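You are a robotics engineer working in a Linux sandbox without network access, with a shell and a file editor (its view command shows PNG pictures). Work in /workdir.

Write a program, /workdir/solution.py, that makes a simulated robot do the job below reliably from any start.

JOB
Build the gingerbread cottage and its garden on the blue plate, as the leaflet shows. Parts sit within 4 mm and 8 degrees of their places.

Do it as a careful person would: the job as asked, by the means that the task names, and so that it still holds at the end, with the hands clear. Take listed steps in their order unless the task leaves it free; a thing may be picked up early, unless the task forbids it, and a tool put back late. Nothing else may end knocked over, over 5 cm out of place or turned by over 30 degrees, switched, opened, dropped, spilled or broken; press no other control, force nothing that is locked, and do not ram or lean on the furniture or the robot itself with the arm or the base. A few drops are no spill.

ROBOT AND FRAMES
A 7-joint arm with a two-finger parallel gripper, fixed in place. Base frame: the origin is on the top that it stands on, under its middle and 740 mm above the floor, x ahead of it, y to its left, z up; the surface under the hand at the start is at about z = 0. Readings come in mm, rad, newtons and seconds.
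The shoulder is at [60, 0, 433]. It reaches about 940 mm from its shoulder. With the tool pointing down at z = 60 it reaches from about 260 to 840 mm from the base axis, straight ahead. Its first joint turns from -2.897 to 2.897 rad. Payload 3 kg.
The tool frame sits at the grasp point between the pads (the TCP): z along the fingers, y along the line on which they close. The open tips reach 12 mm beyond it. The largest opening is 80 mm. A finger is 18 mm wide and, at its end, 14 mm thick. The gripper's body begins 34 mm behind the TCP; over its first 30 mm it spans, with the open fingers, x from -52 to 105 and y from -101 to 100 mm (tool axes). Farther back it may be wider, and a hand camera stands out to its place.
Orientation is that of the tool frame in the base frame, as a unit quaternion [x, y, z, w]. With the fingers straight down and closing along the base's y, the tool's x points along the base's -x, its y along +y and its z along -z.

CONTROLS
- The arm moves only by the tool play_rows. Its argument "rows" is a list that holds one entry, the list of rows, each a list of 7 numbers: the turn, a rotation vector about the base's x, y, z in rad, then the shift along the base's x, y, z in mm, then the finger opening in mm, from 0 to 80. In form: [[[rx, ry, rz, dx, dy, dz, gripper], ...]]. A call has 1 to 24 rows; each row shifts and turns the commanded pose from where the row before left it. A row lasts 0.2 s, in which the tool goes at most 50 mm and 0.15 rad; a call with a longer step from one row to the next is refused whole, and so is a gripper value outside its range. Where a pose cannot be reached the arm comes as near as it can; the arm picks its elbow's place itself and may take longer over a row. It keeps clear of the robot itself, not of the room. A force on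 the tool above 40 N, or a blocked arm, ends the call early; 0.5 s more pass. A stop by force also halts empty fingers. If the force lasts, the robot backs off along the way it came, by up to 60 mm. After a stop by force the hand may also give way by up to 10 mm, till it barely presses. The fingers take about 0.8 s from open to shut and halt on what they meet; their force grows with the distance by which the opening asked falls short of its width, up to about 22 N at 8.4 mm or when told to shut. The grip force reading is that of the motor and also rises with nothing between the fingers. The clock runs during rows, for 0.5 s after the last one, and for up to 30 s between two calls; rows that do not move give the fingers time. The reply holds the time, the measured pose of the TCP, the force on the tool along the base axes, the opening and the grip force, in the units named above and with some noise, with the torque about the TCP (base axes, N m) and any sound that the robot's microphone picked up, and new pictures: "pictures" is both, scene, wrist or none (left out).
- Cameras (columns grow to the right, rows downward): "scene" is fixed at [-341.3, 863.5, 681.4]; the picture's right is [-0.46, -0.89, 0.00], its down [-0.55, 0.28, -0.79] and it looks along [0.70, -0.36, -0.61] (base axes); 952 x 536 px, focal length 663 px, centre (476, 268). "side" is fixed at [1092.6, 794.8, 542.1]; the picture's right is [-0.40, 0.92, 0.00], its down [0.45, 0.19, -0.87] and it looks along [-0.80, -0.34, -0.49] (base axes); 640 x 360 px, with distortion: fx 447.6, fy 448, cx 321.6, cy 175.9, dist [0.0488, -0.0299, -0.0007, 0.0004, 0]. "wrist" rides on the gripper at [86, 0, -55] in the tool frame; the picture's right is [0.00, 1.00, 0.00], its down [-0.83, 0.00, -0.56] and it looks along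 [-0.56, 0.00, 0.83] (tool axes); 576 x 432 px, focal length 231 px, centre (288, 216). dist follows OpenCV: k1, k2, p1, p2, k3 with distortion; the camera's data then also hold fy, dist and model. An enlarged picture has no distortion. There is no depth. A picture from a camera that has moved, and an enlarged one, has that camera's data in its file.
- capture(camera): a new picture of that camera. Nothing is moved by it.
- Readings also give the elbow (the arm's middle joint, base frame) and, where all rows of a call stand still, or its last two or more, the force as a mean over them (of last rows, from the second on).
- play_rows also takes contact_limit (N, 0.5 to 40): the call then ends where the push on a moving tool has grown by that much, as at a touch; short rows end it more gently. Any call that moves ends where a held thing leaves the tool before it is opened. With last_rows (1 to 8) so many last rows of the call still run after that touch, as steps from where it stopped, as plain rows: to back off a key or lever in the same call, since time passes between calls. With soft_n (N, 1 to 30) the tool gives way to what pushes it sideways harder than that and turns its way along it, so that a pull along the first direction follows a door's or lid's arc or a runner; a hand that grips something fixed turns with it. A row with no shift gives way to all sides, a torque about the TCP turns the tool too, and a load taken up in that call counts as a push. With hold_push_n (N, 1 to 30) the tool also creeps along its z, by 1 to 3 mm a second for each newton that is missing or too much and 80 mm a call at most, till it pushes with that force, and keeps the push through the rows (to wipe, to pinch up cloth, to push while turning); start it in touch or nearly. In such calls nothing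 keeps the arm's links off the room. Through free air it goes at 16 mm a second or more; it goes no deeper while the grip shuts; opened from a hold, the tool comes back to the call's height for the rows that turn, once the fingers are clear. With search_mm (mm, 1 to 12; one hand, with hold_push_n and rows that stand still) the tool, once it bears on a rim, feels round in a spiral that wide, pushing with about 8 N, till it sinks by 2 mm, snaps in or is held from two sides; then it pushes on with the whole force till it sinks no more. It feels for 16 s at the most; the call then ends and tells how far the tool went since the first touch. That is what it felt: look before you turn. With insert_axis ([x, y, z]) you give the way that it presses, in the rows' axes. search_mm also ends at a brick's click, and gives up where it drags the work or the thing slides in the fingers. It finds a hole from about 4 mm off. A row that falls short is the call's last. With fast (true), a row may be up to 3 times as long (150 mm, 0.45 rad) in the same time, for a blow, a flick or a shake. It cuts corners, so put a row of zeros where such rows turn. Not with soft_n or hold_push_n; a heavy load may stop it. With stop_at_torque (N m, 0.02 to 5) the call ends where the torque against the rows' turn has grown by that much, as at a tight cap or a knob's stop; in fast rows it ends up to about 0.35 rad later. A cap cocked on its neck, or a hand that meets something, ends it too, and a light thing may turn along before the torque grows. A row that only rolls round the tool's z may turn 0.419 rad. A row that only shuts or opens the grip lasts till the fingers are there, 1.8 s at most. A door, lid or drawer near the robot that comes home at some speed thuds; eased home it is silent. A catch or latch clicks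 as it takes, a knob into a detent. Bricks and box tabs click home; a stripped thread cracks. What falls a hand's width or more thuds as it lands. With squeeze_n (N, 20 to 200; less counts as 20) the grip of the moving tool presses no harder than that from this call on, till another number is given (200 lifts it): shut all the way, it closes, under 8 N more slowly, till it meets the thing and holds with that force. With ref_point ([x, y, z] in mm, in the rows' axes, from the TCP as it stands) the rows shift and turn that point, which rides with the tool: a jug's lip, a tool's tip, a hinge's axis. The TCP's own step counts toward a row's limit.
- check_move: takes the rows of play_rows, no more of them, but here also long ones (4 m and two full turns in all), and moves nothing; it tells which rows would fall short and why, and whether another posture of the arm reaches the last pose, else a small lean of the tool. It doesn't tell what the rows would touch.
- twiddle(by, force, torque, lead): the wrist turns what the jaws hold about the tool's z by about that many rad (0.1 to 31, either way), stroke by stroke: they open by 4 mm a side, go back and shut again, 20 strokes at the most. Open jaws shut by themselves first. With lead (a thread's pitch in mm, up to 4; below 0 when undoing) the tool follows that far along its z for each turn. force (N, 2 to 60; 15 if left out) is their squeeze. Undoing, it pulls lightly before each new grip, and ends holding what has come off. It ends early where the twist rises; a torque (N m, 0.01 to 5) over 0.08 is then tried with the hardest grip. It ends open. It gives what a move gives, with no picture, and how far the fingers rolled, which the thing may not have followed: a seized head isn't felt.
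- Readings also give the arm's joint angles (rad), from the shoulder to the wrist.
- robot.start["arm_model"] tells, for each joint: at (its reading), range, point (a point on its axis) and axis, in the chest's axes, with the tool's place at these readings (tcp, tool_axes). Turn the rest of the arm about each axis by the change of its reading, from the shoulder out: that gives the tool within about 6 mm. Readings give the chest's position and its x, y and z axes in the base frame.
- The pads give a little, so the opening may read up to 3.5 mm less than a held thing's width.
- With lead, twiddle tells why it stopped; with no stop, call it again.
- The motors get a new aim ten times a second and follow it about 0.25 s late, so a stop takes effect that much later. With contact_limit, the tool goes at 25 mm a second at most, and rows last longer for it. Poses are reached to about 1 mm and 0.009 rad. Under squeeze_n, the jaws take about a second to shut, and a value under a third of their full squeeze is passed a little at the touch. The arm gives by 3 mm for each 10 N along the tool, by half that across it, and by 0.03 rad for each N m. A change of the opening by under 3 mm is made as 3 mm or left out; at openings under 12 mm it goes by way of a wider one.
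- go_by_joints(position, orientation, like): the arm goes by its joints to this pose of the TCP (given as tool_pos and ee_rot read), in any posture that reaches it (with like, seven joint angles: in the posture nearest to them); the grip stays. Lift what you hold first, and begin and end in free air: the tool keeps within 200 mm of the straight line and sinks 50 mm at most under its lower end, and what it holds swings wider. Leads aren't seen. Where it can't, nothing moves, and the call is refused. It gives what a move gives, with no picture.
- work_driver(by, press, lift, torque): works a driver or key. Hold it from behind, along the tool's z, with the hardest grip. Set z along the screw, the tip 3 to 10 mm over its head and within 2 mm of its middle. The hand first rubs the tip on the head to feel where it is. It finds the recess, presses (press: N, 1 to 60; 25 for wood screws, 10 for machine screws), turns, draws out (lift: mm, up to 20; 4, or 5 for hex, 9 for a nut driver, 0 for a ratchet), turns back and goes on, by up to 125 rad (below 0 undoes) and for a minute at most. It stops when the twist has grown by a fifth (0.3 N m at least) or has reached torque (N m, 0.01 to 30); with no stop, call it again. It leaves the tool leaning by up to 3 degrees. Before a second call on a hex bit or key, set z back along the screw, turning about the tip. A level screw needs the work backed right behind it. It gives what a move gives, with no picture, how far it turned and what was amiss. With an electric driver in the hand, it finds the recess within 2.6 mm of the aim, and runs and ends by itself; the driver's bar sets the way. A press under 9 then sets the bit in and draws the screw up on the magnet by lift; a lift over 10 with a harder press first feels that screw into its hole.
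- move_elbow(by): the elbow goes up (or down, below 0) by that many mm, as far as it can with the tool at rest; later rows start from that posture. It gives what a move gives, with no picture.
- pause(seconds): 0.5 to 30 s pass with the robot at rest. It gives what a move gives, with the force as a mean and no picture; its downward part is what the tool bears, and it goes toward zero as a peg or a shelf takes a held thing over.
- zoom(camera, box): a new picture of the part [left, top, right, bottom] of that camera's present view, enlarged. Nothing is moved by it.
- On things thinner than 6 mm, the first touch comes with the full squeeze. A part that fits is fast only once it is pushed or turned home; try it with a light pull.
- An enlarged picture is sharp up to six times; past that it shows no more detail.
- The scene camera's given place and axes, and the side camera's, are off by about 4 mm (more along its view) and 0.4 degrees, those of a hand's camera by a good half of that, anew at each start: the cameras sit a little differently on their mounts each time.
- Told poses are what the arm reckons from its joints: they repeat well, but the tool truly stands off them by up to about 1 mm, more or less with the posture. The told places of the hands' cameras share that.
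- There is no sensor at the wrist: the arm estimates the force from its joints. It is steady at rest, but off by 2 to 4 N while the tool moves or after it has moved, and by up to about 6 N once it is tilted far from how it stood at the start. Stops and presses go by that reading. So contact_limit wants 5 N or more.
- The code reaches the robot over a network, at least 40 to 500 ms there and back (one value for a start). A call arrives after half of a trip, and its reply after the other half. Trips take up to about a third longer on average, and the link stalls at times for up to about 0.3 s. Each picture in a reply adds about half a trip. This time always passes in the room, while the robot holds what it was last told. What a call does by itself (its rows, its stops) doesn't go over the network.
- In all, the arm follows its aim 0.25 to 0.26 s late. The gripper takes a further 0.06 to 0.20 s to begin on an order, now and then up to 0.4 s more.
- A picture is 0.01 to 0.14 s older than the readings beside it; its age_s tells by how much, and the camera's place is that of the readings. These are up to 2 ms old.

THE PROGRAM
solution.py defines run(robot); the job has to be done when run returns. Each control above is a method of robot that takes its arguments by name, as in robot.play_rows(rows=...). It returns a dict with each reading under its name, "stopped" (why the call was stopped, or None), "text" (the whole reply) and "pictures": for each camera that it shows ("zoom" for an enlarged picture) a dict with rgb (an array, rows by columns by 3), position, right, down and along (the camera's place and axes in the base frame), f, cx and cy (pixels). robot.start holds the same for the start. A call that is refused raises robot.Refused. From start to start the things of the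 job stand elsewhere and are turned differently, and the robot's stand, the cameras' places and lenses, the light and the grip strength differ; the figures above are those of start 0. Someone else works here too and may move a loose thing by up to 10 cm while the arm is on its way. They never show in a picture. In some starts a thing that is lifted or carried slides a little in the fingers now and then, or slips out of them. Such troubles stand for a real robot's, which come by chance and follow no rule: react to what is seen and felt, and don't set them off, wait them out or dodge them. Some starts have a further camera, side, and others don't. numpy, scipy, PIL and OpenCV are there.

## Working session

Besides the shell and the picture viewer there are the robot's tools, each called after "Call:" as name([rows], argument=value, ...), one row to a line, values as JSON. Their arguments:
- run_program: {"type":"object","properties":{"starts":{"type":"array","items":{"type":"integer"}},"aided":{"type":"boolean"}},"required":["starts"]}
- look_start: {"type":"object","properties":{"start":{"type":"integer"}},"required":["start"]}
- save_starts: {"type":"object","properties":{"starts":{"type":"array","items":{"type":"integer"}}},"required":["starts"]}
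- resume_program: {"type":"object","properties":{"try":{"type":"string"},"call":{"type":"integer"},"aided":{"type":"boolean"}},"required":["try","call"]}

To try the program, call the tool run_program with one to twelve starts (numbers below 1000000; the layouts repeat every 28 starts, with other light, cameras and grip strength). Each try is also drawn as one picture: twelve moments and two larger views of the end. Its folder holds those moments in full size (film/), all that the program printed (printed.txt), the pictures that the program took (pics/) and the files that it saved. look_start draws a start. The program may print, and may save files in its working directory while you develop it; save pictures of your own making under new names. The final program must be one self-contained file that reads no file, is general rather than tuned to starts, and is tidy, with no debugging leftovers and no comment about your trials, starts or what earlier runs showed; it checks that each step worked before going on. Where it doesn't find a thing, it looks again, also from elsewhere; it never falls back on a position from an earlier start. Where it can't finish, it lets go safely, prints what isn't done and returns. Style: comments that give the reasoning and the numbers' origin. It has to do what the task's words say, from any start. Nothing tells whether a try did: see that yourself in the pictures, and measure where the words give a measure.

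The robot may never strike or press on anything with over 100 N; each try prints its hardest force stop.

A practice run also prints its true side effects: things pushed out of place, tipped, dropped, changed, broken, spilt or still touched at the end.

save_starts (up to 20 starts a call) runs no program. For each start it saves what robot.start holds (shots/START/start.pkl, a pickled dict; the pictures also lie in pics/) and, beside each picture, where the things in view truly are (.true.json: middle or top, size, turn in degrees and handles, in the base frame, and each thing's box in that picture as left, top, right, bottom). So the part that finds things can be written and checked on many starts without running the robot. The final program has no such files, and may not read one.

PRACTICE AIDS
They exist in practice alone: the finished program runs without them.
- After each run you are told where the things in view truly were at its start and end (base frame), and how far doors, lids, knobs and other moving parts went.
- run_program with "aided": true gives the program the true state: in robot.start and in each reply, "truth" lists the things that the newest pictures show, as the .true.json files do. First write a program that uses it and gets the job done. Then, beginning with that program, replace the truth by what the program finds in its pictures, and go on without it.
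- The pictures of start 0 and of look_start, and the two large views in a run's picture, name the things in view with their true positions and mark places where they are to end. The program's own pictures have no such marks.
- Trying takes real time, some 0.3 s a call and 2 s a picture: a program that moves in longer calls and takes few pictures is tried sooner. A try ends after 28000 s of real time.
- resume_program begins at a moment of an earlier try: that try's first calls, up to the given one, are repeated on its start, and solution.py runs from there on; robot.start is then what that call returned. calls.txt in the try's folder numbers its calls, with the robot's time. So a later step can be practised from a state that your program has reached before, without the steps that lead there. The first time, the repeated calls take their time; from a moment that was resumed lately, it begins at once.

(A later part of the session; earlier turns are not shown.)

```bash
cd /workdir && cat src/p3*.py src/p5*.py
```

```text
# ---------------------------------------------------------------------------------------------
# The arm and its cameras.

DOWN = frame(np.diag([-1.0, 1.0, -1.0]))  # fingers down, closing along the base's y
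# The wrist camera in the tool frame as built; how it sits today is calibrated at the start.
MOUNT = frame(turn("y", -34.19)[:3, :3] @ turn("z", 90)[:3, :3], (85.7, 0, -55.4))
# From the arm's model: the wrist joint lies 207 behind the TCP and 88 beside the tool's axis,
# and can be 200 to 719 from the shoulder. The last joint turns 164 degrees off its middle.
WRIST_BACK, WRIST_ASIDE, FULL_FOLD, FULL_STRETCH, FULL_ROLL = 207, 88, 200, 719, 164
UPPER_ARM, FOREARM = 327, 393


def yaw_and_lean(pose):
    """Splits the tool's orientation into a yaw and, in the yawed axes, a lean off the vertical."""
    axis = np.cross((0, 0, -1), pose[:3, 2])
    lean = unit(axis) * np.degrees(np.arccos(np.clip(-pose[2, 2], -1, 1)))
    yaw = heading(Rotation.from_rotvec(-lean, degrees=True).apply(pose[:3, 1])) - 90
    return yaw, apply(turn("z", -yaw), lean)


def sweep(start, end, parts, laps=0):
    """Poses at these parts of a straight line. An upright load stays upright on the way."""
    (yaw_a, lean_a), (yaw_b, lean_b) = yaw_and_lean(start), yaw_and_lean(end)
    spin = wrap(yaw_b - yaw_a) + 360 * laps
    return [shift(*(start[:3, 3] + (end[:3, 3] - start[:3, 3]) * part))
            @ turn("z", yaw_a + spin * part)
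            @ untwist(np.r_[0, 0, 0, lean_a + (lean_b - lean_a) * part]) @ DOWN for part in parts]


def row(start, end, opening):
    spin = Rotation.from_matrix(end[:3, :3] @ start[:3, :3].T).as_rotvec()
    return [float(v) for v in (*spin, *(end[:3, 3] - start[:3, 3]), opening)]


def camera_pose(picture):
    axes = np.array([picture["right"], picture["down"], picture["along"]]).T
    return frame(Rotation.from_matrix(axes).as_matrix(), picture["position"])


def viewpoint(target, yaw, height, slant=0.3, lean=0):
    """The tool pose that has the camera this high over target, set back by slant times that."""
    pose = turn("z", yaw) @ DOWN @ turn("y", lean)
    camera = target + height * (np.array([0, 0, 1]) + slant * apply(turn("z", yaw), (-1, 0, 0)))
    pose[:3, 3] = camera - pose[:3, :3] @ MOUNT[:3, 3]
    return pose


def pointing(start, end):
    """A pose at start with its z toward end."""
    return frame(Rotation.align_vectors([end - start], [(0, 0, 1)])[0].as_matrix(), start)


class Arm:
    def __init__(self, robot):
        self.robot, self.heard_crash = robot, False
        self.note(robot.start)
        self.opening = 80.0
        self.aim = None  # the commanded pose, while the arm stands well short of it
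        self.lenses = robot.start["pictures"]
        self.shoulder = np.add(robot.start["chest position"], robot.start["arm_model"]["point"][1])
        # Spreads are the task's figures for how far the cameras sit off their told places.
        self.mount = Pose(MOUNT, (2, 2, 3, 0.3, 0.3, 0.3))
        self.scene = Pose(camera_pose(self.lenses["scene"]), (4, 4, 8, 0.4, 0.4, 0.4))
        # The wrist camera's told place has a constant offset in the base frame.
        told = camera_pose(self.lenses["wrist"]) @ inv(MOUNT)
        self.told_offset = told[:3, 3] - self.pose[:3, 3]

    def note(self, reply):
        self.pose = frame(Rotation.from_quat(reply["ee_rot"]).as_matrix(), reply["tool_pos"])
        self.width, self.force = reply["width"], reply["grasp_force"]
        self.elbow, self.angles = np.array(reply["elbow"]), np.array(reply["joint angles"])
        self.stopped = reply["stopped"]
        self.heard_crash |= "crash" in reply["text"]

    def bearing(self, point):
        return heading(point - self.shoulder)

    def posture(self, pose):
        """The wrist's distance from the shoulder and the last joint's angle off its middle."""
        x, z = pose[:3, 0], pose[:3, 2]
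        line = pose[:3, 3] - WRIST_BACK * z - self.shoulder
        aside = line - (line @ z) * z
        roll = np.degrees(np.arctan2(np.cross(aside, x) @ z, -aside @ x))
        return np.hypot(line @ z, norm(aside) - WRIST_ASIDE), wrap(roll - 45)

    def wrist(self, pose, elbow):
        """The wrist joint's place: beside the tool's axis, on the elbow's side."""
        flange, z = apply(pose, (0, 0, -WRIST_BACK)), pose[:3, 2]
        return flange + WRIST_ASIDE * unit(np.cross(np.cross(z, elbow - flange), z))

    def high_elbow(self, pose):
        """The elbow's place when it is up."""
        line = self.wrist(pose, self.shoulder) - self.shoulder
        along = (line @ line + UPPER_ARM ** 2 - FOREARM ** 2) / (2 * norm(line))
        up = unit(np.cross(np.cross(line, (0, 0, 1)), line))
        return self.shoulder + along * unit(line) + np.sqrt(max(UPPER_ARM ** 2 - along ** 2, 0)) * up

    def bend(self, pose):
        """The sine of the wrist's bend; it counts less where the tool is flatter than the forearm.

        Near 0 the wrist is singular, and the arm gets by only with its elbow low.
        """
        elbow = self.high_elbow(pose)
        forearm = unit(self.wrist(pose, elbow) - elbow)
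        side = unit(np.cross(forearm, (0, 0, 1)))
        up = pose[:3, 2] @ np.cross(side, forearm)
        return np.hypot(pose[:3, 2] @ side, min(up, 0)) - max(up, 0)

    def limbs(self):
        """The arm as it stands, which may be in the scene camera's way."""
        wrist, flange = self.wrist(self.pose, self.elbow), apply(self.pose, (0, 0, -WRIST_BACK))
        return [Body(LIMB, Pose(pointing(self.shoulder, self.elbow))),
                Body(LIMB, Pose(pointing(self.elbow, wrist))),
                Body(WRIST, Pose(pointing((wrist + flange) / 2, flange)))]

    def raise_elbow(self):
        """The elbow can drift low, where the forearm nears the table and the joints' ends."""
        sag = self.high_elbow(self.pose)[2] - self.elbow[2]
        if sag > 50:
            self.note(self.robot.move_elbow(by=float(sag - 20)))

    def untwine(self, pose):
        """Goes by the joints to an upright pose, with the arm's two twisting joints at zero."""
        like = np.array(self.robot.start["joint angles"])
        like[[0, 2, 4, 6]] = np.radians(self.bearing(pose[:3, 3])), 0, 0, -np.pi / 4
        self.note(self.robot.go_by_joints(
            position=pose[:3, 3].tolist(), like=like.tolist(),
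            orientation=Rotation.from_matrix(pose[:3, :3]).as_quat().tolist()))
        self.aim = None

    def path(self, start, end, speed, pace=0.13):
        """Poses up to speed mm and pace rad apart, turning the way that the last joint allows."""
        (yaw_a, lean_a), (yaw_b, lean_b) = yaw_and_lean(start), yaw_and_lean(end)
        if norm(lean_b - lean_a) > 52 and abs(wrap(yaw_b - yaw_a)) > 20:
            # The hand turns while it is upright, or it might come in line with the forearm.
            stops = [start, shift(*start[:3, 3]) @ turn("z", yaw_a) @ DOWN,
                     shift(*end[:3, 3]) @ turn("z", yaw_b) @ DOWN, end]
            return sum((self.path(a, b, speed, pace) for a, b in zip(stops, stops[1:])), [])
        fine = np.linspace(0, 1, 17)
        rolls = np.array([self.posture(pose)[1] for pose in sweep(start, end, fine)])
        laps = 0
        if norm(twist(inv(start) @ end)[3:]) > 45:
            laps = round((rolls[-1] - rolls[0] - wrap(np.diff(rolls)).sum()) / 360)
        poses = sweep(start, end, fine, laps)
        angle = 16 * max(norm(row(a, b, 0)[:3]) for a, b in zip(poses, poses[1:]))
        count = int(max(norm(end[:3, 3] - start[:3, 3]) / speed, angle / pace)) + 1
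        steps = np.arange(1.0, count + 1)
        if count > 1 and 10 < speed <= 50:  # ease in and out
            steps = np.r_[1 / 3, steps[:-1], count - 1 / 3, count]
        return sweep(start, end, steps / count, laps)

    def rows(self, waypoints, speed, pace=0.13):
        poses = [self.pose if self.aim is None else self.aim]
        for end in waypoints:
            poses += self.path(poses[-1], end, speed, pace)
        return [row(a, b, self.opening) for a, b in zip(poses, poses[1:])]

    def play(self, rows, **options):
        """Returns why the rows were stopped, or None."""
        self.note(self.robot.play_rows(rows=[rows], **options))
        return self.stopped

    def reaches(self, *waypoints):
        """Asks the robot whether it could go through the waypoints."""
        rows = self.rows(waypoints, 400, 1.0)[:24]
        try:
            return "would fall short" not in self.robot.check_move(rows=[rows])["text"]
        except self.robot.Refused:  # the way is too long or turns too much
            return False

    def away(self, pose):
        """The way to a pose, with mm and degrees counted alike."""
        return norm(twist(inv(pose) @ self.pose))

    def move(self, *waypoints, speed=45, **options):
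        """Goes through the poses at up to speed mm a row. Returns why it stopped, or None."""
        rows, self.aim = self.rows(waypoints, speed), None
        for first in range(0, len(rows), 24):
            if self.play(rows[first:first + 24], **options):
                return self.stopped
        if self.away(waypoints[-1]) > 3:  # it may only be late
            self.play([[0.0] * 6 + [self.opening]] * 5)
        if self.away(waypoints[-1]) > 3 and not self.stopped:
            self.aim = waypoints[-1]
        return self.stopped

    def grip(self, opening, squeeze=200):
        self.opening = float(min(opening, 80))
        self.play([[0.0] * 6 + [self.opening]] * 2, squeeze_n=squeeze)

    def pinch(self, width, least):
        """Closes with a force from about least to 5 N, under the 7 N that dent soft food.

        The force is about 3 N for each mm that the jaws aim inside the part. It jumps to 20 N
        if they aim 1.5 mm inside it, or are asked for 1 mm. They move by whole mm, and by 3 at
        least. So they first stop beside the part, and a slight further order makes them take
        that least step. Under 10 mm their aim moves twice as far, so that they land on places
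        2 mm apart, which shift with each landing there. They land beside a biscuit till one of
        these places lies about 1 mm inside it.
        """
        for attempt in range(48):
            self.grip(width + 6)
            aim = width - 0.3 * (attempt // 16)
            if width < 10:
                self.grip(width - 0.3 if 0.85 < (width - 2 * self.width) % 2 < 1.7 else 9)
            else:
                self.grip(aim + 2.2 + 0.25 * (attempt % 3))
                if self.width > aim + 1.6:
                    self.grip(max(self.width - 2.1, aim - 0.4))
            if self.force > max(1.0, least * (1 - attempt / 48)):
                return

    def look(self, camera, points=None, margin=8):
        """A view that is enlarged on the points as far as they allow, or the whole picture."""
        lens, tool = self.lenses[camera], Pose(self.pose)
        chain = [tool, self.mount] if camera == "wrist" else [self.scene]
        size = np.array(lens["rgb"].shape[1::-1])
        low, high = np.zeros(2), size
        if points is not None:
            pixels, depth = View(lens, chain, tool, self.width).project(points)
            pad = margin * lens["f"] / np.median(depth)
            low, high = np.clip([pixels.min(0) - pad, pixels.max(0) + pad], 0, size)
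        half = size / 2 * np.clip(((high - low) / size).max(), 1 / 6, 1)
        middle = np.clip((low + high) / 2, half, size - half)
        corners = [int(v) for v in np.rint(np.r_[middle - half, middle + half])]
        picture = self.robot.zoom(camera=camera, box=corners)["pictures"]["zoom"]
        if camera == "wrist":
            # The camera's data are finer and fresher than the last reading of the tool's pose.
            self.pose = shift(*-self.told_offset) @ camera_pose(picture) @ inv(MOUNT)
            tool.value = tool.guess = self.pose
        return View(picture, chain, tool, self.width, self.limbs())


# ---------------------------------------------------------------------------------------------
# The leaflet's steps.

class Step:
    """A part's seat on its base, and ways there. A way ends with the entry and the release."""

    def __init__(self, kind, seat, ways, base="plate"):
        self.kind, self.seat, self.ways, self.base = kind, seat, ways, base


def lowered(kind, seat, depth=12, drop=0, base="plate"):
    """Straight down, from 5 over a slot or peg of this depth. The part may drop the last bit."""
    ways = [[shift(0, 0, z) @ seat for z in (depth + 5, end)] for end in sorted({0, drop})]
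    return Step(kind, seat, ways, base)


def wall_step(x):
    # A wall has 0.7 to spare at each gable. Turned by 25 degrees it has 2.6, so it goes turned
    # past the gables' slopes, which are 79 high there, and is squared up between them.
    seat = shift(x, HOUSE_Y, 0) @ turn("z", 90)
    stages = ((90, 25), (55, 25), (50, 0), (17, 0), (0, 0))
    return Step("wall", seat, [[shift(0, 0, z) @ seat @ turn("z", yaw) for z, yaw in stages]])


def roof_step(yaw):
    # With a panel held by its faces, the hand would hit the house at the roof's full lean. So
    # the panel is set into the eaves' stops 15 degrees steeper, which puts its inner corner
    # 8 sin 15 = 2.1 up the slope, and the opening fingers lay it down.
    slope = (shift(0, HOUSE_Y, 0) @ turn("z", yaw) @ shift(0, -EAVE[0], EAVE[1])
             @ turn("x", -ROOF_LEAN))
    releases = [slope @ shift(0, 0, up) @ turn("x", steeper) @ shift(0, -4, 0)
                for up, steeper in ((1.5, 0), (2.1, 15))]
    return Step("roof panel", slope @ shift(0, -4, 0),
                [[shift(0, 0, 15) @ release, release] for release in releases])


def door_step():
    # The roof and the ridge hang over the door's slot, so the door comes in from the front.
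    seat = shift(*DOOR_AT, 0)
    return Step("door", seat, [[shift(0, y, z) @ seat for y, z in ((-35, 20), (0, 17), (0, 0))]])


STEPS = ([lowered("gable", shift(0, y, 0)) for y in GABLE_Y]
         + [wall_step(x) for x in (-WALL_X, WALL_X)]
         + [roof_step(yaw) for yaw in (-90, 90)]
         + [lowered("ridge", shift(0, HOUSE_Y, NOTCH_Z) @ turn("z", 90))]
         + [lowered("gumdrop", shift(k * RIDGE_PEG_PITCH, 0, RIDGE_HEIGHT), 9, base="ridge")
            for k in (1, 0, -1)]
         + [lowered("chimney", shift(*CHIMNEY_AT, 0)), door_step()]
         + [lowered("tree", shift(*at, 0)) for at in TREES_AT]
         + [lowered("post", shift(*at, 0), drop=4) for at in POSTS_AT]
         + [lowered("stem", shift(*PEG_AT, 0), 32, drop=15),
            lowered("cap", shift(*PEG_AT, STEM_HEIGHT), 10)])


def spins(kind):
    """The turns that leave a part looking the same."""
    return [turn("z", yaw) for yaw in range(0, 360, PERIODS[kind] or 10)]


def flips(kind):
    """No turn, and the turn end over end for a part whose ends are alike."""
    over = shift(*2 * SHAPES[kind].middle) @ turn("x", 180)
    return [np.eye(4)] + [over] * (kind in ("roof panel", "post", "stem"))


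def misfit(kind, pose):
    """How far a part at this pose is from one at the origin, in mm and in degrees."""
    middle, period = SHAPES[kind].middle, PERIODS[kind]
    tilt = np.degrees(np.arccos(np.clip(pose[2, 2], -1, 1)))
    yaw = (heading(pose[:, 0]) + period / 2) % period - period / 2 if period else 0
    return norm(apply(pose, middle) - middle), np.hypot(tilt, yaw)


# ---------------------------------------------------------------------------------------------
# The ways to hold the parts.

class Grip(NamedTuple):
    width: float
    opening: float    # with which the fingers go down beside the part
    pose: np.ndarray  # of the tool in the part's frame
    cost: float
    swing: float = 0  # by which the part then turns in the pads
    drag: float = 0   # the share of the way by which its far edge then comes under the hand

    def swung(self, share=1):
        """The tool's pose in the part's frame after this share of the swing."""
        return self.pose @ shift(0, 0, 3) @ turn("y", self.swing * share) @ shift(0, 0, -3)


def grips(width, pads, leans, yaws=(0,), cost=0.0, spare=14):
    """Grips from above a frame that has the pads' middle, where their grooves cross, as origin.

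    The fingers close along its yawed y and lean about that; a positive lean raises the camera.
    """
    return [Grip(width, min(width + spare, 80),
                 pads @ turn("z", yaw) @ DOWN @ turn("y", lean) @ shift(0, 0, -3),
                 cost + abs(lean) / 40) for yaw in yaws for lean in leans]


def lying(width, *places, thickness=8, slant=0, cost=3):
    """Grips at places (x, z) on a part that lies on its face; they close along its slanted x.

    The finger tips stay 1.5 over the ground. The hand leans as far as it can down there, so
    that it can keep off the ground when the part stands, or as little as a tight spot asks.
    The later places are farther off the part's middle.
    """
    choice = []
    for (number, (x, z)), lean in itertools.product(enumerate(places), (-28, -22, -11, 0, 12, 24, 36)):
        tip = apply(turn("y", lean), FINGER.solids[0] - (0, 0, 3))[:, 2].max()
        pads = shift(x, min(0, thickness / 2 - tip - 1.5), z) @ turn("y", slant) @ turn("x", 90)
        choice += grips(width, pads, [lean], (90, 270), cost + number, 8)
    return choice


def by_stop(side):
    """A lying gable is too wide for the jaws except at an eave's stop, by which it will hang."""
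    choice = lying(8, (side * 69.3, 70), slant=side * 40) + lying(
        8, (side * 69.3, 70), slant=side * 40, thickness=14, cost=2)
    middles = [apply(inv(grip.pose), SHAPES["gable"].middle) for grip in choice]
    return [grip._replace(swing=heading((z - 3, x)), drag=drag, cost=grip.cost + 4 * drag)
            for grip, (x, _, z) in zip(choice, middles) for drag in (0, 0.5, 1)]


def clear(kind, choice):
    """Those of the grips in which the hand's body stays 6 off the part."""
    return [grip for grip in choice
            if HAND.distances(apply(inv(grip.pose), SHAPES[kind].skin)).min() > 6]


# The first grips of each kind take it as deep as the hand has room, so that it may slide a bit.
GRIPS = {kind: clear(kind, choice) for kind, choice in {
    "gable": (grips(8, shift(0, 0, 78), (0, 20, -20))
              + grips(8, shift(31, 0, 72), [36], cost=2)
              + grips(8, shift(31, 0, 72), [-36], [180], cost=2)
              + by_stop(1) + by_stop(-1)),
    "wall": (grips(8, shift(0, 0, 52), [-10]) + grips(8, shift(0, 0, 59), (0, -20, 20), cost=1)
             + grips(8, shift(27, 0, 55), [45], cost=2)
             + grips(8, shift(27, 0, 55), [-45], [180], cost=2)
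             + lying(65.8, (0, 33), (25, 33), (-25, 33), slant=90)),
    "roof panel": (grips(8, shift(0, 0, 46), (0, 20, -20))
                   + grips(8, shift(0, 0, 52), (0, 20, -20), cost=1)
                   + lying(58, (0, 29), (30, 29), slant=90)),
    "ridge": (grips(12, shift(0, 0, 23), [0]) + grips(12, shift(0, 0, 13), (-24, 24, 30), cost=3)
              + lying(20, (18, 10), (-18, 10), (52, 10), (-52, 10), thickness=18, slant=90)),
    "gumdrop": (grips(17.1, shift(0, 0, 11), [0]) + lying(17.1, (0, 8), thickness=18)
                + lying(18, (0, 9), thickness=18, slant=90, cost=5)),
    "chimney": (grips(19.45, shift(0, 0, 103), (0, 20, -20))
                + lying(19.45, (0, 70), (0, 90), (0, 40), thickness=22)),
    "door": (grips(30, shift(0, 3.5, 37), (46, 50, 55), [90]) + lying(30, (0, 37), (0, 10))
             + lying(51, (0, 25.5), slant=90, cost=5)),
    "tree": (grips(8.2, shift(0, 0, 59), (0, -20, 20)) + lying(36, (0, 43)) + lying(24, (0, 63))
             + lying(48, (0, 20), cost=5) + lying(22, (0, 7), cost=5)),
    "post": (grips(12, shift(0, 0, 33), (-15, 45, -45))
             + lying(12, (0, 35), (0, 20), thickness=12)
             + lying(40, (0, 20), thickness=12, slant=90, cost=5)),
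    "stem": (grips(19.45, shift(0, 0, 12.5), (35, 45)) + lying(19.45, (0, 15), thickness=20)
             + lying(21.6, (0, 11), thickness=20, slant=90, cost=5)),
    "cap": grips(35.1, shift(0, 0, 12), (0, -15, 35, 45)) + lying(35.1, (0, 8), thickness=36),
}.items()}
HEAVY = ("gable", "wall", "roof panel", "chimney")  # by their faces, these creep in under 2.5 N
HOVER = 60    # this far back from a grasp, the wrist camera has the part in its middle
RETREAT = 45  # this far back, the fingers are clear of the deepest grip
HOME_HEIGHT = 260  # at this height the arm clears the finished house however the hand leans


def releases(kind, turned):
    """Poses in which a part is let go to rest, so turned, on the ground over the origin.

    A round part also falls upright from two thirds of the angle at which it tips over.
    """
    corners = SHAPES[kind].corners
    rest = frame(turned[:3, :3]) @ shift(*-SHAPES[kind].middle)
    rest = shift(0, 0, -apply(rest, corners)[:, 2].min()) @ rest
    if PERIODS[kind] or turned[2, 2] < 0.999:
        return [rest]
    radius, _, height = corners.max(0)
    tilt = heading((height, 2 * radius)) * 2 / 3
    return [rest, shift(radius, 0, 0) @ turn("y", tilt) @ shift(-radius, 0, 0)]


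def can_set(kind, turned, grip):
    """Whether the hand has room to set a part on the ground, so turned."""
    held, steep = grip.swung(), -0.8 if grip.swing else -0.35  # what hangs must stay so
    tools = (pose @ spin @ held for pose in releases(kind, turned) for spin in spins(kind))
    return any(tool[2, 2] < steep and apply(tool, HAND.corners)[:, 2].min() > 1 for tool in tools)


@functools.lru_cache(maxsize=None)
def stances(kind):
    """How a part is put on the mat if it cannot go to its seat in one move, best first.

    That is upright, on a side or an end, or lying. With each come the grips that lead on to a
    better one. A roof panel goes from lying straight to its seat.
    """
    sides = {"gable": [73.3], "wall": [90], "ridge": [90]}.get(kind, [])
    found = [(np.eye(4), GRIPS[kind][:1])]
    for turned in [turn("y", tilt) for tilt in sides] + [turn("x", 90)]:
        found.append((turned, [grip for grip in GRIPS[kind] if kind == "roof panel"
                               or any(can_set(kind, better, grip) for better, _ in found)]))
    return found


def lifting(part, grip, tool):
    """The tool's way up. A part that swings is first stood up about its far edge."""
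    way = [tool]
    if grip.swing:
        lever = apply(part.pose, part.shape.middle) - tool[:3, 3]
        out, corners = unit(lever * (1, 1, 0)), apply(part.pose, part.shape.corners)
        edge = shift(*corners[np.argmax(corners @ (out - (0, 0, 0.2)))])
        rise = np.r_[0, 0, 2, np.cross((0, 0, 1), out) * heading((-lever[2], lever @ out))]
        way = [edge @ untwist(rise * share) @ inv(edge) @ tool @ inv(grip.pose) @ grip.swung(share)
               for share in np.arange(1, 7) / 6]
        way = [shift(*(tool - pose)[:2, 3] * grip.drag, 0) @ pose for pose in way]
    return way[:-1] + [shift(0, 0, 20) @ way[-1]]


def slack(kind, grip):
    """The opening with which the fingers let a part go."""
    return min(80, grip.width + {"roof panel": 16, "ridge": 6, "chimney": 12}.get(kind, 8))


def detour(start, end):
    """A small cost for the turn between two tool poses: all else being equal, short is better."""
    return abs(wrap(heading(start[:, 1]) - heading(end[:, 1]))) / 300


class Room:
    """The things that the arm and its load have to keep clear of."""

    def __init__(self, arm, bodies, floor):
        self.arm, self.floor, self.points = arm, floor, cloud(bodies)
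        self.tree, self.relief = KDTree(self.points[::10]), Relief(bodies, floor, 16)

    def forearm_gap(self, tool, droop=0):
        """The forearm is taken as balls of radius 60. Toward the wrist it bends 70 to a side."""
        elbow = self.arm.high_elbow(tool) + droop
        wrist, flange = self.arm.wrist(tool, elbow), apply(tool, (0, 0, -WRIST_BACK))
        aside = 70 * unit(np.cross(wrist - flange, tool[:3, 2]))
        spine = np.vstack([flange, *(np.linspace(elbow, wrist + k * aside, 8) for k in (-1, 0, 1))])
        return min(self.tree.query(spine)[0].min(), spine[:, 2].min() - self.floor) - 60

    def gap(self, tool, opening):
        """The least gap between the arm and the things or the floor, counted up to 8."""
        tips = apply(tool, box((-5, 5), (-opening / 2 - 14, opening / 2 + 14), [12]))
        gap = min(8, self.forearm_gap(tool), apply(tool, HAND.corners)[:, 2].min() - self.floor,
                  tips[:, 2].min() - self.floor + 3)  # a tip may all but touch the mat
        if gap < 0:
            return gap
        local = apply(inv(tool), self.points[(np.abs(self.points - tool[:3, 3]) < 220).all(1)])
        body = local[(local[:, 2] < -27) & (np.abs(local[:, :2]) < 116).all(1)]
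        local[:, 1] = np.abs(local[:, 1]) - opening / 2
        finger = local[(np.abs(local - (0, 13, -12)) < (19, 21, 33)).all(1)]
        return min(HAND.distances(body).min(initial=gap), FINGER.distances(finger).min(initial=gap))

    def cost(self, tools, opening):
        """Rates tool poses: about 1 where a margin gets thin, and infinite where it is gone."""
        lean = np.degrees(np.arccos(np.clip(min(-tool[2, 2] for tool in tools), 0, 1)))
        if lean > 75:
            return np.inf
        postures = np.abs([self.arm.posture(tool) for tool in tools])
        fold, (stretch, roll) = postures[:, 0].min(), postures.max(0)
        if fold < FULL_FOLD or stretch > FULL_STRETCH - 1 or roll > FULL_ROLL - 8:
            return np.inf
        gap = 8
        for tool in tools:
            gap = min(gap, self.gap(tool, opening))
            if gap < -1:  # the measurements' own error
                return np.inf
        singular = np.exp((0.3 - self.arm.bend(tools[0])) / 0.15)
        return (((8 - gap) / 5) ** 4 + (lean / 42) ** 4 * (1 + singular)
                + np.exp((stretch - FULL_STRETCH + 20) / 20) + np.exp((FULL_FOLD + 40 - fold) / 25)
                + np.exp((roll - FULL_ROLL + 25) / 12))

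    def grasps(self, part, grip):
        """Pairs of a cost and a tool pose in the part's frame, for taking it with this grip."""
        rated = []
        for flip, spin in itertools.product(flips(part.kind), spins(part.kind)):
            tool = part.pose @ flip @ spin @ grip.pose
            if tool[2, 2] < -0.25:
                cost = self.cost([tool @ shift(0, 0, -back) for back in (0, 25, HOVER)], grip.opening)
                if cost < np.inf and grip.swing:
                    cost += self.cost(lifting(part, grip, tool)[::-1], grip.width) / 2
                rated += [(cost, flip @ spin @ grip.pose)] * bool(cost < np.inf)
        return rated

    def routes(self, step, base, grasp, opening):
        """Pairs of a cost and a way on the base, for a part that has the tool at this grasp."""
        rated = []
        for (number, way), spin in itertools.product(enumerate(step.ways), spins(step.kind)):
            route = [pose @ spin for pose in way]
            tools = [base @ pose @ grasp for pose in (*route[::-1], shift(0, 0, 30) @ route[0])]
            rated.append((self.cost(tools, opening) + number, route))
        return [pair for pair in rated if pair[0] < np.inf]

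    def over(self, tools, load):
        """The poses, raised till the arm and the load's points pass 30 over all that is near."""
        points = np.vstack([HAND.edge[::4], box((-9, 9), np.linspace(-55, 55, 8), [12]), load])
        needed = []
        for tool in tools:
            placed = apply(tool, points)
            height = tool[2, 3] + max(0, 30 + (self.relief.under(placed) - placed[:, 2]).max())
            while height < HOME_HEIGHT and self.forearm_gap(at_height(tool, height)) < 30:
                height += 10
            needed.append(height)
        # The way rises early, sinks late, and has no dips.
        needed = maximum_filter1d(needed, 3)
        heights = np.minimum(np.maximum.accumulate(needed), np.maximum.accumulate(needed[::-1])[::-1])
        return [at_height(tool, height) for tool, height in zip(tools, heights)]
```

```bash
cd /workdir && cat src/p4*.py
```

```text
# ---------------------------------------------------------------------------------------------
# Finding: a great many poses are rated by colours and edges, and the best few are measured.

# Hue in degrees, saturation and value, as ranges that hold in light and in shade.
COLOURS = {
    "blue": ((180, 280), (0.05, 0.6), (0.4, 1)),
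    "white": ((-180, 180), (0, 0.35), (0.45, 1)),
    "cream": ((-180, 180), (0, 0.4), (0.45, 1)),
    "wood": ((24, 58), (0.2, 0.7), (0.4, 1)),
    "ginger": ((12, 31), (0.62, 1), (0.15, 0.97)),
    "window": ((-180, 180), (0, 1), (0.15, 1)),
    "brown": ((3, 28), (0.45, 1), (0.1, 0.62)),
    "fudge": ((14, 36), (0.25, 0.85), (0.45, 1)),
    "orange": ((16, 55), (0.58, 1), (0.5, 1)),
    "red": ((-12, 12), (0.4, 1), (0.3, 1)),
    "pink": ((-50, 0), (0.08, 0.7), (0.25, 1)),
    "green": ((65, 150), (0.25, 1), (0.15, 1)),
}
# Turned by this many degrees, a standing thing looks the same.
PERIODS = {"plate": 360, "rack": 180, "gable": 180, "roof panel": 180, "wall": 180, "chimney": 90,
           "ridge": 180, "tree": 180, "door": 180, "cap": 0, "stem": 0, "gumdrop": 0, "post": 0}
BISCUITS = ("gable", "roof panel", "wall", "tree", "door")
EDGE_POINTS, SKIN_POINTS = 32, 12  # with which a pose is rated in each view


def spread_over(alike, count):
    """So many indices, with a larger share for the items that few others are like."""
    weights = np.cumsum(alike.sum(1).clip(1) ** -0.7)
    return np.searchsorted(weights, (np.arange(count) + 0.5) / count * weights[-1])


@functools.lru_cache(maxsize=None)
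def aspect(shape, azimuth, elevation):
    """Some edge points, their neighbours along the edges and skin points seen from this side.

    Short edges and small patches get more than their share: they fix a long thing's ends.
    """
    eye = shape.middle + apply(turn("z", azimuth) @ turn("y", -elevation), (600, 0, 0))
    edges = np.flatnonzero(shape.lines(eye) == 1)
    skin = np.flatnonzero((shape.normal * unit(eye - shape.skin)).sum(1) > 0.2)
    edges, skin = (some[::len(some) // 300 + 1] for some in (edges, skin))
    edges = edges[~shape.hides(shape.edge[edges], eye)]
    skin = skin[~shape.hides(shape.skin[skin], eye)]
    across = unit(np.cross(shape.tangent[edges], eye - shape.middle))
    edges = edges[spread_over(np.abs(across @ across.T) > 0.9, EDGE_POINTS)]
    skin = skin[spread_over(shape.skin_colour[skin] == shape.skin_colour[skin, None], SKIN_POINTS)]
    points = [shape.edge[edges], shape.edge[edges] + shape.tangent[edges], shape.skin[skin]]
    return (np.vstack(points).astype(np.float32),
            [list(COLOURS).index(colour) for colour in shape.skin_colour[skin]])


class Clues:
    """A view's maps of colours, of edges, and of the depth of the things known to be in it."""

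    def __init__(self, view):
        self.view, self.back = view, inv(product(view.camera))
        hsv = cv2.cvtColor(view.rgb / 255, cv2.COLOR_RGB2HSV)
        self.likeness = np.ones((len(COLOURS), *hsv.shape[:2]), np.float32)
        for likeness, ranges in zip(self.likeness, COLOURS.values()):
            for channel, ((low, high), fade) in enumerate(zip(ranges, (8, 0.12, 0.1))):
                off = hsv[..., channel] - (low + high) / 2
                off = np.abs(off if channel else wrap(off)) - (high - low) / 2
                likeness *= np.clip(1 - off / fade, 0, 1)
        # An edge is a vector at twice its angle. Blurred, clutter cancels and lines remain.
        dx, dy = (cv2.Sobel(view.rgb, cv2.CV_32F, *order) / 4 for order in ((1, 0), (0, 1)))
        power = (dx * dx + dy * dy).sum(2) + 1e-3
        contrast = power / (view.rgb.max(2) / 128 + 0.15)
        self.strength = contrast / (contrast + 25 ** 2)
        self.edges = (np.dstack([(dy * dy - dx * dx).sum(2), -2 * (dx * dy).sum(2)])
                      * (self.strength / power)[..., None])
        self.cover = np.full(hsv.shape[:2], np.inf, np.float32)
        for body in view.hand:
            self.block(body)

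    def block(self, body, discount=0):
        """Enters a body's depth, less 1 mm and 1 px wider, so that it is not found once more.

        Where it shows its own colour, that may also count less for things in front of it.
        """
        view, shape = self.view, body.shape
        faces = np.split(shape.planes @ inv(self.back @ body.pose), shape.starts[1:])
        for colour, solid, planes in zip(shape.colours, shape.solids, faces):
            pixels, depth = view.project(apply(body.pose, solid))
            low, high = np.clip([pixels.min(0) - 2, pixels.max(0) + 3], 0, view.size).astype(int)
            planes = planes[planes[:, 3] > 0]  # a ray enters at the last plane that faces it
            if depth.min() > 1 and (high > low).all() and len(planes):
                mask = np.zeros((high - low)[::-1], np.uint8)
                cv2.fillConvexPoly(mask, cv2.convexHull((pixels - low).astype(np.int32)), 1)
                spots = cv2.dilate(mask, None).T.nonzero() + low[:, None]
                rays = np.c_[(spots.T - view.centre) / view.f, np.ones(spots.shape[1])]
                entry = (planes[:, 3] / np.maximum(-rays @ planes[:, :3].T, 1e-6)).max(1)
                x, y = spots
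                self.cover[y, x] = np.minimum(self.cover[y, x], entry.clip(0, depth.max()) - 1)
                if discount and colour in COLOURS and colour not in ("blue", "wood"):  # not boards
                    own = self.likeness[list(COLOURS).index(colour), y, x]
                    self.likeness[:, y, x] *= 1 - discount * own

    def blurred(self, image, millimetres, depths):
        spread = millimetres * self.view.f / max(np.median(depths), 50)
        return cv2.GaussianBlur(image, (0, 0), np.clip(spread, 0.5, 12))

    def locate(self, local):
        """For points in the camera's frame: their pixels, those as indices, and if they show."""
        depth = np.maximum(local[..., 2], 1)
        pixels = local[..., :2] * (self.view.f / depth)[..., None] + np.float32(self.view.centre)
        column, line = (np.clip(pixels[..., k], 0, self.view.size[k] - 1) for k in (0, 1))
        index = line.astype(np.int32), column.astype(np.int32)
        shown = (column == pixels[..., 0]) & (line == pixels[..., 1]) & (depth < self.cover[index])
        return pixels, index, shown


def agreement(edges, directions):
    """From -1 to 1, how clearly the edges found in a picture run in these directions."""
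    dx, dy = directions[..., 0], directions[..., 1]
    return ((edges[..., 0] * (dx * dx - dy * dy) + edges[..., 1] * 2 * dx * dy)
            / (dx * dx + dy * dy + 1e-6))


def orientations(period, step=15):
    """Rotations about this far apart, of which none looks like another."""
    angles = [(azimuth, tilt, spin) for tilt in np.arange(0, 181, step)
              for azimuth in np.arange(0, 360, step / (np.sin(np.radians(tilt)) + 1e-9))
              for spin in np.arange(0, max(period, 1), step)]
    return Rotation.from_euler("ZYZ", angles, degrees=True).as_matrix()


def search_step(kind):
    return np.clip(SHAPES[kind].radius / 15, 3, 10)


def grid(centre, half_size, step):
    """Places on the level of a pose, over a rectangle about it."""
    points = np.mgrid[-half_size[0]:half_size[0]:step, -half_size[1]:half_size[1]:step, :1]
    return apply(centre, points.reshape(3, -1).T)


def cloud(bodies):
    return np.vstack([apply(body.pose, np.vstack([body.shape.edge, body.shape.skin[::2]]))
                      for body in bodies])


class Relief:
    """A map of the height of the bodies, each widened by a margin, out to 1200 from the base."""

    CELL, CELLS = 4, 600

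    def __init__(self, bodies, floor, margin):
        points, size = cloud(bodies), 2 * round(margin / self.CELL) + 1
        heights = np.full((self.CELLS, self.CELLS), floor, np.float32)
        np.maximum.at(heights, self.cells(points), points[:, 2])
        self.heights = cv2.dilate(heights, cv2.getStructuringElement(cv2.MORPH_ELLIPSE, (size, size)))

    def cells(self, points):
        return tuple((points[:, :2] / self.CELL + self.CELLS / 2).clip(0, self.CELLS - 1).astype(int).T)

    def under(self, points):
        return self.heights[self.cells(points)]


class Survey:
    """Searches a set of views for things among those that are known."""

    def __init__(self, views, floor, known):
        self.views, self.floor, self.known = views, floor, []
        self.clues = [Clues(view) for view in views]
        self.random = np.random.default_rng(0)
        for body in known:
            self.add(body)

    def add(self, body):
        self.known.append(body)
        for clues in self.clues:
            clues.block(body, 0.7)

    def ground(self, places):
        """The height of the mat, or of the plate or a rack where that lies on it."""
        heights = np.full(len(places), self.floor, float)
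        for body in self.known:
            if body.shape in (PLATE, RACK):
                board = body.shape.solids[0]
                inside = (np.abs(apply(inv(body.pose), places)) < board.max(0))[:, :2].all(1)
                heights[inside] += np.ptp(board[:, 2])
        return heights

    def promise(self, shape, cores):
        """Inside a thing there are its colours, with edges nearby. Rates sets of such points."""
        shares = np.float32([np.mean(shape.skin_colour == colour) for colour in COLOURS])
        thickness = np.ptp(shape.corners[:, :2], axis=0).min()
        total, count = np.zeros(len(cores)), np.full(len(cores), cores.shape[1] / 6)
        for clues in self.clues:
            local = apply(clues.back, cores)
            _, index, shown = clues.locate(local)
            if shown.any():
                depths = local[shown][:, 2]
                colour = sum(np.minimum(clues.blurred(likeness, 2 + thickness / 6, depths), share)
                             for likeness, share in zip(clues.likeness, shares) if share)
                edges = np.minimum(clues.blurred(clues.strength, 2 + shape.radius / 5, depths), 0.15)
                total += (np.sqrt(colour * edges)[index] * shown).sum(1)
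                count += shown.sum(1)
        return total / count

    def rate(self, shape, poses, blur):
        """The poses' agreement with the views: in edges within blur mm, and in colours."""
        sums = np.zeros((4, len(poses)))
        for clues in self.clues:
            local = (clues.back @ poses).astype(np.float32)
            middles = local[:, :3, :3] @ np.float32(shape.middle) + local[:, :3, 3]
            near = (np.abs(clues.locate(middles)[0] - clues.view.size / 2) < clues.view.size * 0.6).all(1)
            if not near.any():
                continue
            turns, places = local[near, :3, :3], local[near, None, :3, 3]
            eye = unit(-(places @ turns)[:, 0] - shape.middle)
            sides = np.degrees([np.arctan2(eye[:, 1], eye[:, 0]), np.arcsin(eye[:, 2].clip(-1, 1))])
            sides, which = np.unique(np.round((1, 1j) @ sides / 12) * 12, return_inverse=True)
            points, colours = map(np.array, zip(*[aspect(shape, s.real, s.imag) for s in sides]))
            pixels, index, shown = clues.locate(points[which] @ turns.transpose(0, 2, 1) + places)
            edge, skin = np.s_[:, :EDGE_POINTS], np.s_[:, -SKIN_POINTS:]
            blurred = clues.blurred(clues.edges, blur, middles[near, 2])
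            along = agreement(blurred[index[0][edge], index[1][edge]],
                              pixels[:, EDGE_POINTS:-SKIN_POINTS] - pixels[edge])
            likeness = clues.likeness[colours[which], index[0][skin], index[1][skin]]
            sums[:, near] += [(along * shown[edge]).sum(1), shown[edge].sum(1),
                              (likeness * shown[skin]).sum(1), shown[skin].sum(1)]
        # Half a view's worth of misses is added, so that little evidence rates low.
        return sums[0] / (sums[1] + EDGE_POINTS / 2), sums[2] / (sums[3] + SKIN_POINTS / 2)

    def refine(self, shape, frames, tail, size, count):
        """Breeds the best few out of trial frames that lie about size (six numbers) apart.

        The shape's pose is a frame times the tail.
        """
        step, size = max(size[:3]), np.array(size)
        extent = np.ptp(shape.corners, axis=0) * (bool(size[5]), bool(size[5]), 1)
        marks = tail @ np.c_[shape.middle + np.diag(extent / 2), np.ones(3)].T
        brood = 4 * np.count_nonzero(size) ** 2 + 4
        for keep, part in ((12, 1), (4, 0.6), (2, 0.4), (1, 0.2), (1, 0)):
            edges, colours = np.hstack([self.rate(shape, some @ tail, max(0.6 * step * part, 0.8))
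                                        for some in np.array_split(frames, len(frames) // 50000 + 1)])
            frames, best = frames[np.argsort(-edges * colours)[:20000]], []
            traits = np.c_[(frames @ marks).reshape(-1, 12), (frames @ tail)[:, :3, 2] * step]
            while len(frames) and len(best) < keep * count:
                best.append(frames[0])
                apart = np.abs(traits - traits[0]).max(1) > 1.6 * step
                frames, traits = frames[apart], traits[apart]
            changes = self.random.standard_t(2, (len(best) * brood, 6)) * size * part * 0.4
            changes[::brood] = 0
            frames = np.repeat(best, brood, 0) @ untwist(changes)
        return best

    def standing(self, kind, places, lift, count):
        """Likely poses of things that stand at these places, lift over the ground."""
        shape, period = SHAPES[kind], PERIODS[kind]
        low, high = shape.corners[:, 2].min(), shape.corners[:, 2].max()
        places = np.c_[places[:, :2], self.ground(places) + lift - low]
        cores = places[:, None] + np.outer(low + (high - low) * np.array([0.4, 0.65, 0.9]), (0, 0, 1))
        yaws = np.array([turn("z", yaw)[:3, :3] for yaw in np.arange(0, max(period, 1), 7.5)])
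        places = places[np.argsort(-self.promise(shape, cores))[:48000 // len(yaws)]]
        frames = frame(np.tile(yaws, (len(places), 1, 1)), np.repeat(places, len(yaws), 0))
        step = search_step(kind)
        return self.refine(shape, frames, np.eye(4), (step, step, 0, 0, 0, min(period, 7.5)), count)

    def fallen(self, kind, places, count):
        """Likely poses of things that lie or lean anyhow, on the ground or on what is known."""
        shape, step, turns = SHAPES[kind], search_step(kind), orientations(PERIODS[kind])
        tops = Relief(self.known, self.floor, shape.radius).under(places)
        middles = np.vstack([np.c_[places[:, :2], np.full(len(places), z)][z < tops + shape.radius]
                             for z in np.arange(self.floor + 4, self.floor + TALLEST + 20, step)])
        middles = middles[np.argsort(-self.promise(shape, middles[:, None]))[:1500]]
        # A thing's lowest corner is neither in the floor nor in the air.
        feet = middles[:, 2:] + (turns[:, 2] @ (shape.corners - shape.middle).T).min(1)
        tops = Relief(self.known, self.floor, shape.radius / 2).under(middles)[:, None]
        where, how = np.nonzero((feet > self.floor - step) & (feet < tops + step))
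        frames, tail = frame(turns[how[:250000]], middles[where[:250000]]), shift(*-shape.middle)
        size = (step, step, step, 12, 12, min(PERIODS[kind], 12))
        return [best @ tail for best in self.refine(shape, frames, tail, size, count)]

    def fits_in(self, part):
        """Whether the part stays out of the table, 8 under the mat's top, and of all known things."""
        inside = (part.shape.skin - 2 * part.shape.normal)[::len(part.shape.skin) // 300 + 1]
        return (apply(part.pose, part.shape.corners)[:, 2].min() > self.floor - 10
                and all((body.shape.distances(apply(inv(body.pose) @ part.pose, inside)).min(1)
                         < 0).mean() < 0.05 for body in self.known))

    def merit(self, part, match):
        """How well a measured part agrees with the views, or 0 where it is mistaken."""
        (edges,), (colours,) = self.rate(part.shape, part.pose[None], 0.8)
        return match * edges * colours if match > 0.5 and edges > 0.22 and colours > 0.4 else 0

    def examine(self, kind, pose, tilt=0):
        """Measures a proposal, which may also tilt by some degrees. Returns merit and part."""
        part = Part(kind, Pose(pose, (3, 3, 0.5 + tilt, tilt, tilt, min(PERIODS[kind], 3))))
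        sights = [(view, part) for view in self.views]
        others = [body for body in self.known if norm((body.pose - pose)[:3, 3]) > 8]
        if kind == "rack":  # a fit can catch on the wrong edges of its many rails
            hunt(sights, part.chain[0], 10, others)
        match = adjust(sights, part.chain, (2.5, 2, 1.5, 1.2, 1), others)
        return self.merit(part, match), part

    def find(self, kind, count, centre, half_size, anyhow=False):
        """Up to count things of this kind that were not known yet: standing, or anyhow."""
        # A biscuit may stand in a rack or on the mat, so it is first sought half way between.
        lift = RACK_THICKNESS / 2 * (kind in BISCUITS)
        places = grid(centre, half_size, search_step(kind))
        rated = [self.examine(kind, shift(0, 0, z) @ pose)
                 for pose in self.standing(kind, places, lift, count + 3) for z in {-lift, lift}]
        if anyhow:  # with its greater freedom, such a fit has to be clearly the better one
            fits = [self.examine(kind, pose, 4) for pose in self.fallen(kind, places, count + 5)]
            rated += [(0.9 * merit, part) for merit, part in fits]
        found = []
        for merit, part in sorted(rated, key=lambda pair: -pair[0]):
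            if merit > 0 and len(found) < count and self.fits_in(part):
                found.append(part)
                self.add(part)
        if 0 < len(found) < count:  # the others may have been half hidden by these
            found += self.find(kind, count - len(found), centre, half_size, anyhow)
        return found

    def settle(self, part):
        """The part, refitted at the right height if it stands in or beside a rack."""
        rise = self.ground(part.pose[None, :3, 3])[0] - part.pose[2, 3]
        if part.kind in BISCUITS and part.pose[2, 2] > 0.999 and 2 < abs(rise) < RACK_THICKNESS + 2:
            return self.examine(part.kind, shift(0, 0, rise) @ part.pose)[1]
        return part


def sifter(views, part, blockers):
    """A function that rates many poses near the part's present one by its edges and colours."""
    shape, sights = part.shape, []
    for view in views:
        clues, eye = Clues(view), apply(inv(part.pose), view.eye)
        for body in blockers:
            clues.block(body)
        edges = np.flatnonzero(shape.lines(eye))
        edges = edges[~shape.hides(shape.edge[edges], eye)]
        edges = edges[spread_over(shape.direction[edges] == shape.direction[edges, None], 100)]
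        skin = np.flatnonzero((shape.normal * unit(eye - shape.skin)).sum(1) > 0.2)
        skin = skin[::len(skin) // 30 + 1]
        points = [shape.edge[edges], shape.edge[edges] + shape.tangent[edges], shape.skin[skin]]
        colours = [list(COLOURS).index(colour) for colour in shape.skin_colour[skin]]
        blurred = clues.blurred(clues.edges, 0.7 + view.slack.spread[0] / 2, norm(eye))
        sights.append((clues, np.float32(np.vstack(points)), colours, blurred))

    def rate(poses):
        scores = np.zeros(len(poses))
        for clues, points, colours, blurred in sights:
            local = (clues.back @ poses).astype(np.float32)
            pixels, (lines, columns), shown = clues.locate(
                points @ local[:, :3, :3].transpose(0, 2, 1) + local[:, None, :3, 3])
            along = agreement(blurred[lines[:, :100], columns[:, :100]],
                              pixels[:, 100:200] - pixels[:, :100])
            unlike = 1 - clues.likeness[colours, lines[:, 200:], columns[:, 200:]]
            scores += (((np.sqrt(along.clip(0)) - 0.2) * shown[:, :100]).mean(1)
                       - (unlike * shown[:, 200:]).mean(1) / 2)
        return scores

    return rate


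DBG=[]
def measure(views, part, link, reach, blockers, inertia=0):
    """Measures one link of a part's chain. Returns the share of the part's edges that match.

    Unless they match very well, the link's whole reach (six numbers) is searched for a pose
    that is clearly better. With inertia, even a nearby pose has to score that much higher.
    """
    sights, blockers = [(view, part) for view in views], [b for b in blockers if b is not part]
    links, first, spread = [link] + [view.slack for view in views], link.value, link.spread
    place = part.chain.index(link)
    head, tail = product(part.chain[:place]) @ first, product(part.chain[place + 1:])

    def fit(start, freedom=1):
        """Returns a score, which is about 20 for a large part in full view, and the results."""
        link.value = start
        link.loosen(*spread * freedom)
        for view in views:
            view.slack.value = view.slack.guess
        match = adjust(sights, links, blockers=blockers)
        weights, hits = tally(outlines(sights, blockers))
        return weights @ (hits - 0.3), match, [each.value for each in links]

    best = fit(first)
    if inertia:
        still = fit(first, 0.01); DBG[:]=[still[:2],best[:2],twist(inv(first)@best[2][0])]
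        best = best if best[0] > still[0] + inertia else still
    if best[1] < 0.85:
        rate, random = sifter(views, part, blockers), np.random.default_rng(0)
        trials = random.uniform(-1, 1, (10000, 6)) * reach
        for size in (0.06, 0):
            trials = trials[np.argsort(-rate(head @ untwist(trials) @ tail))[:200]]
            trials = np.repeat(trials, 15, 0) + random.normal(0, size, (3000, 6)) * reach
        rivals = []
        while len(trials) and len(rivals) < 4:
            rivals.append(fit(first @ untwist(trials[0])))
            trials = trials[(np.abs(trials - trials[0]) > (3, 3, 3, 5, 5, 5)).any(1)]
        rival = max(rivals, key=lambda result: result[0]); DBG.extend([rival[:2],twist(inv(first)@rival[2][0])])
        best = rival if rival[0] > max(best[0], 0) + 6 and rival[1] > 0.72 else best
    link.spread = spread
    for each, value in zip(links, best[2]):
        each.value = value
    return best[1]
```

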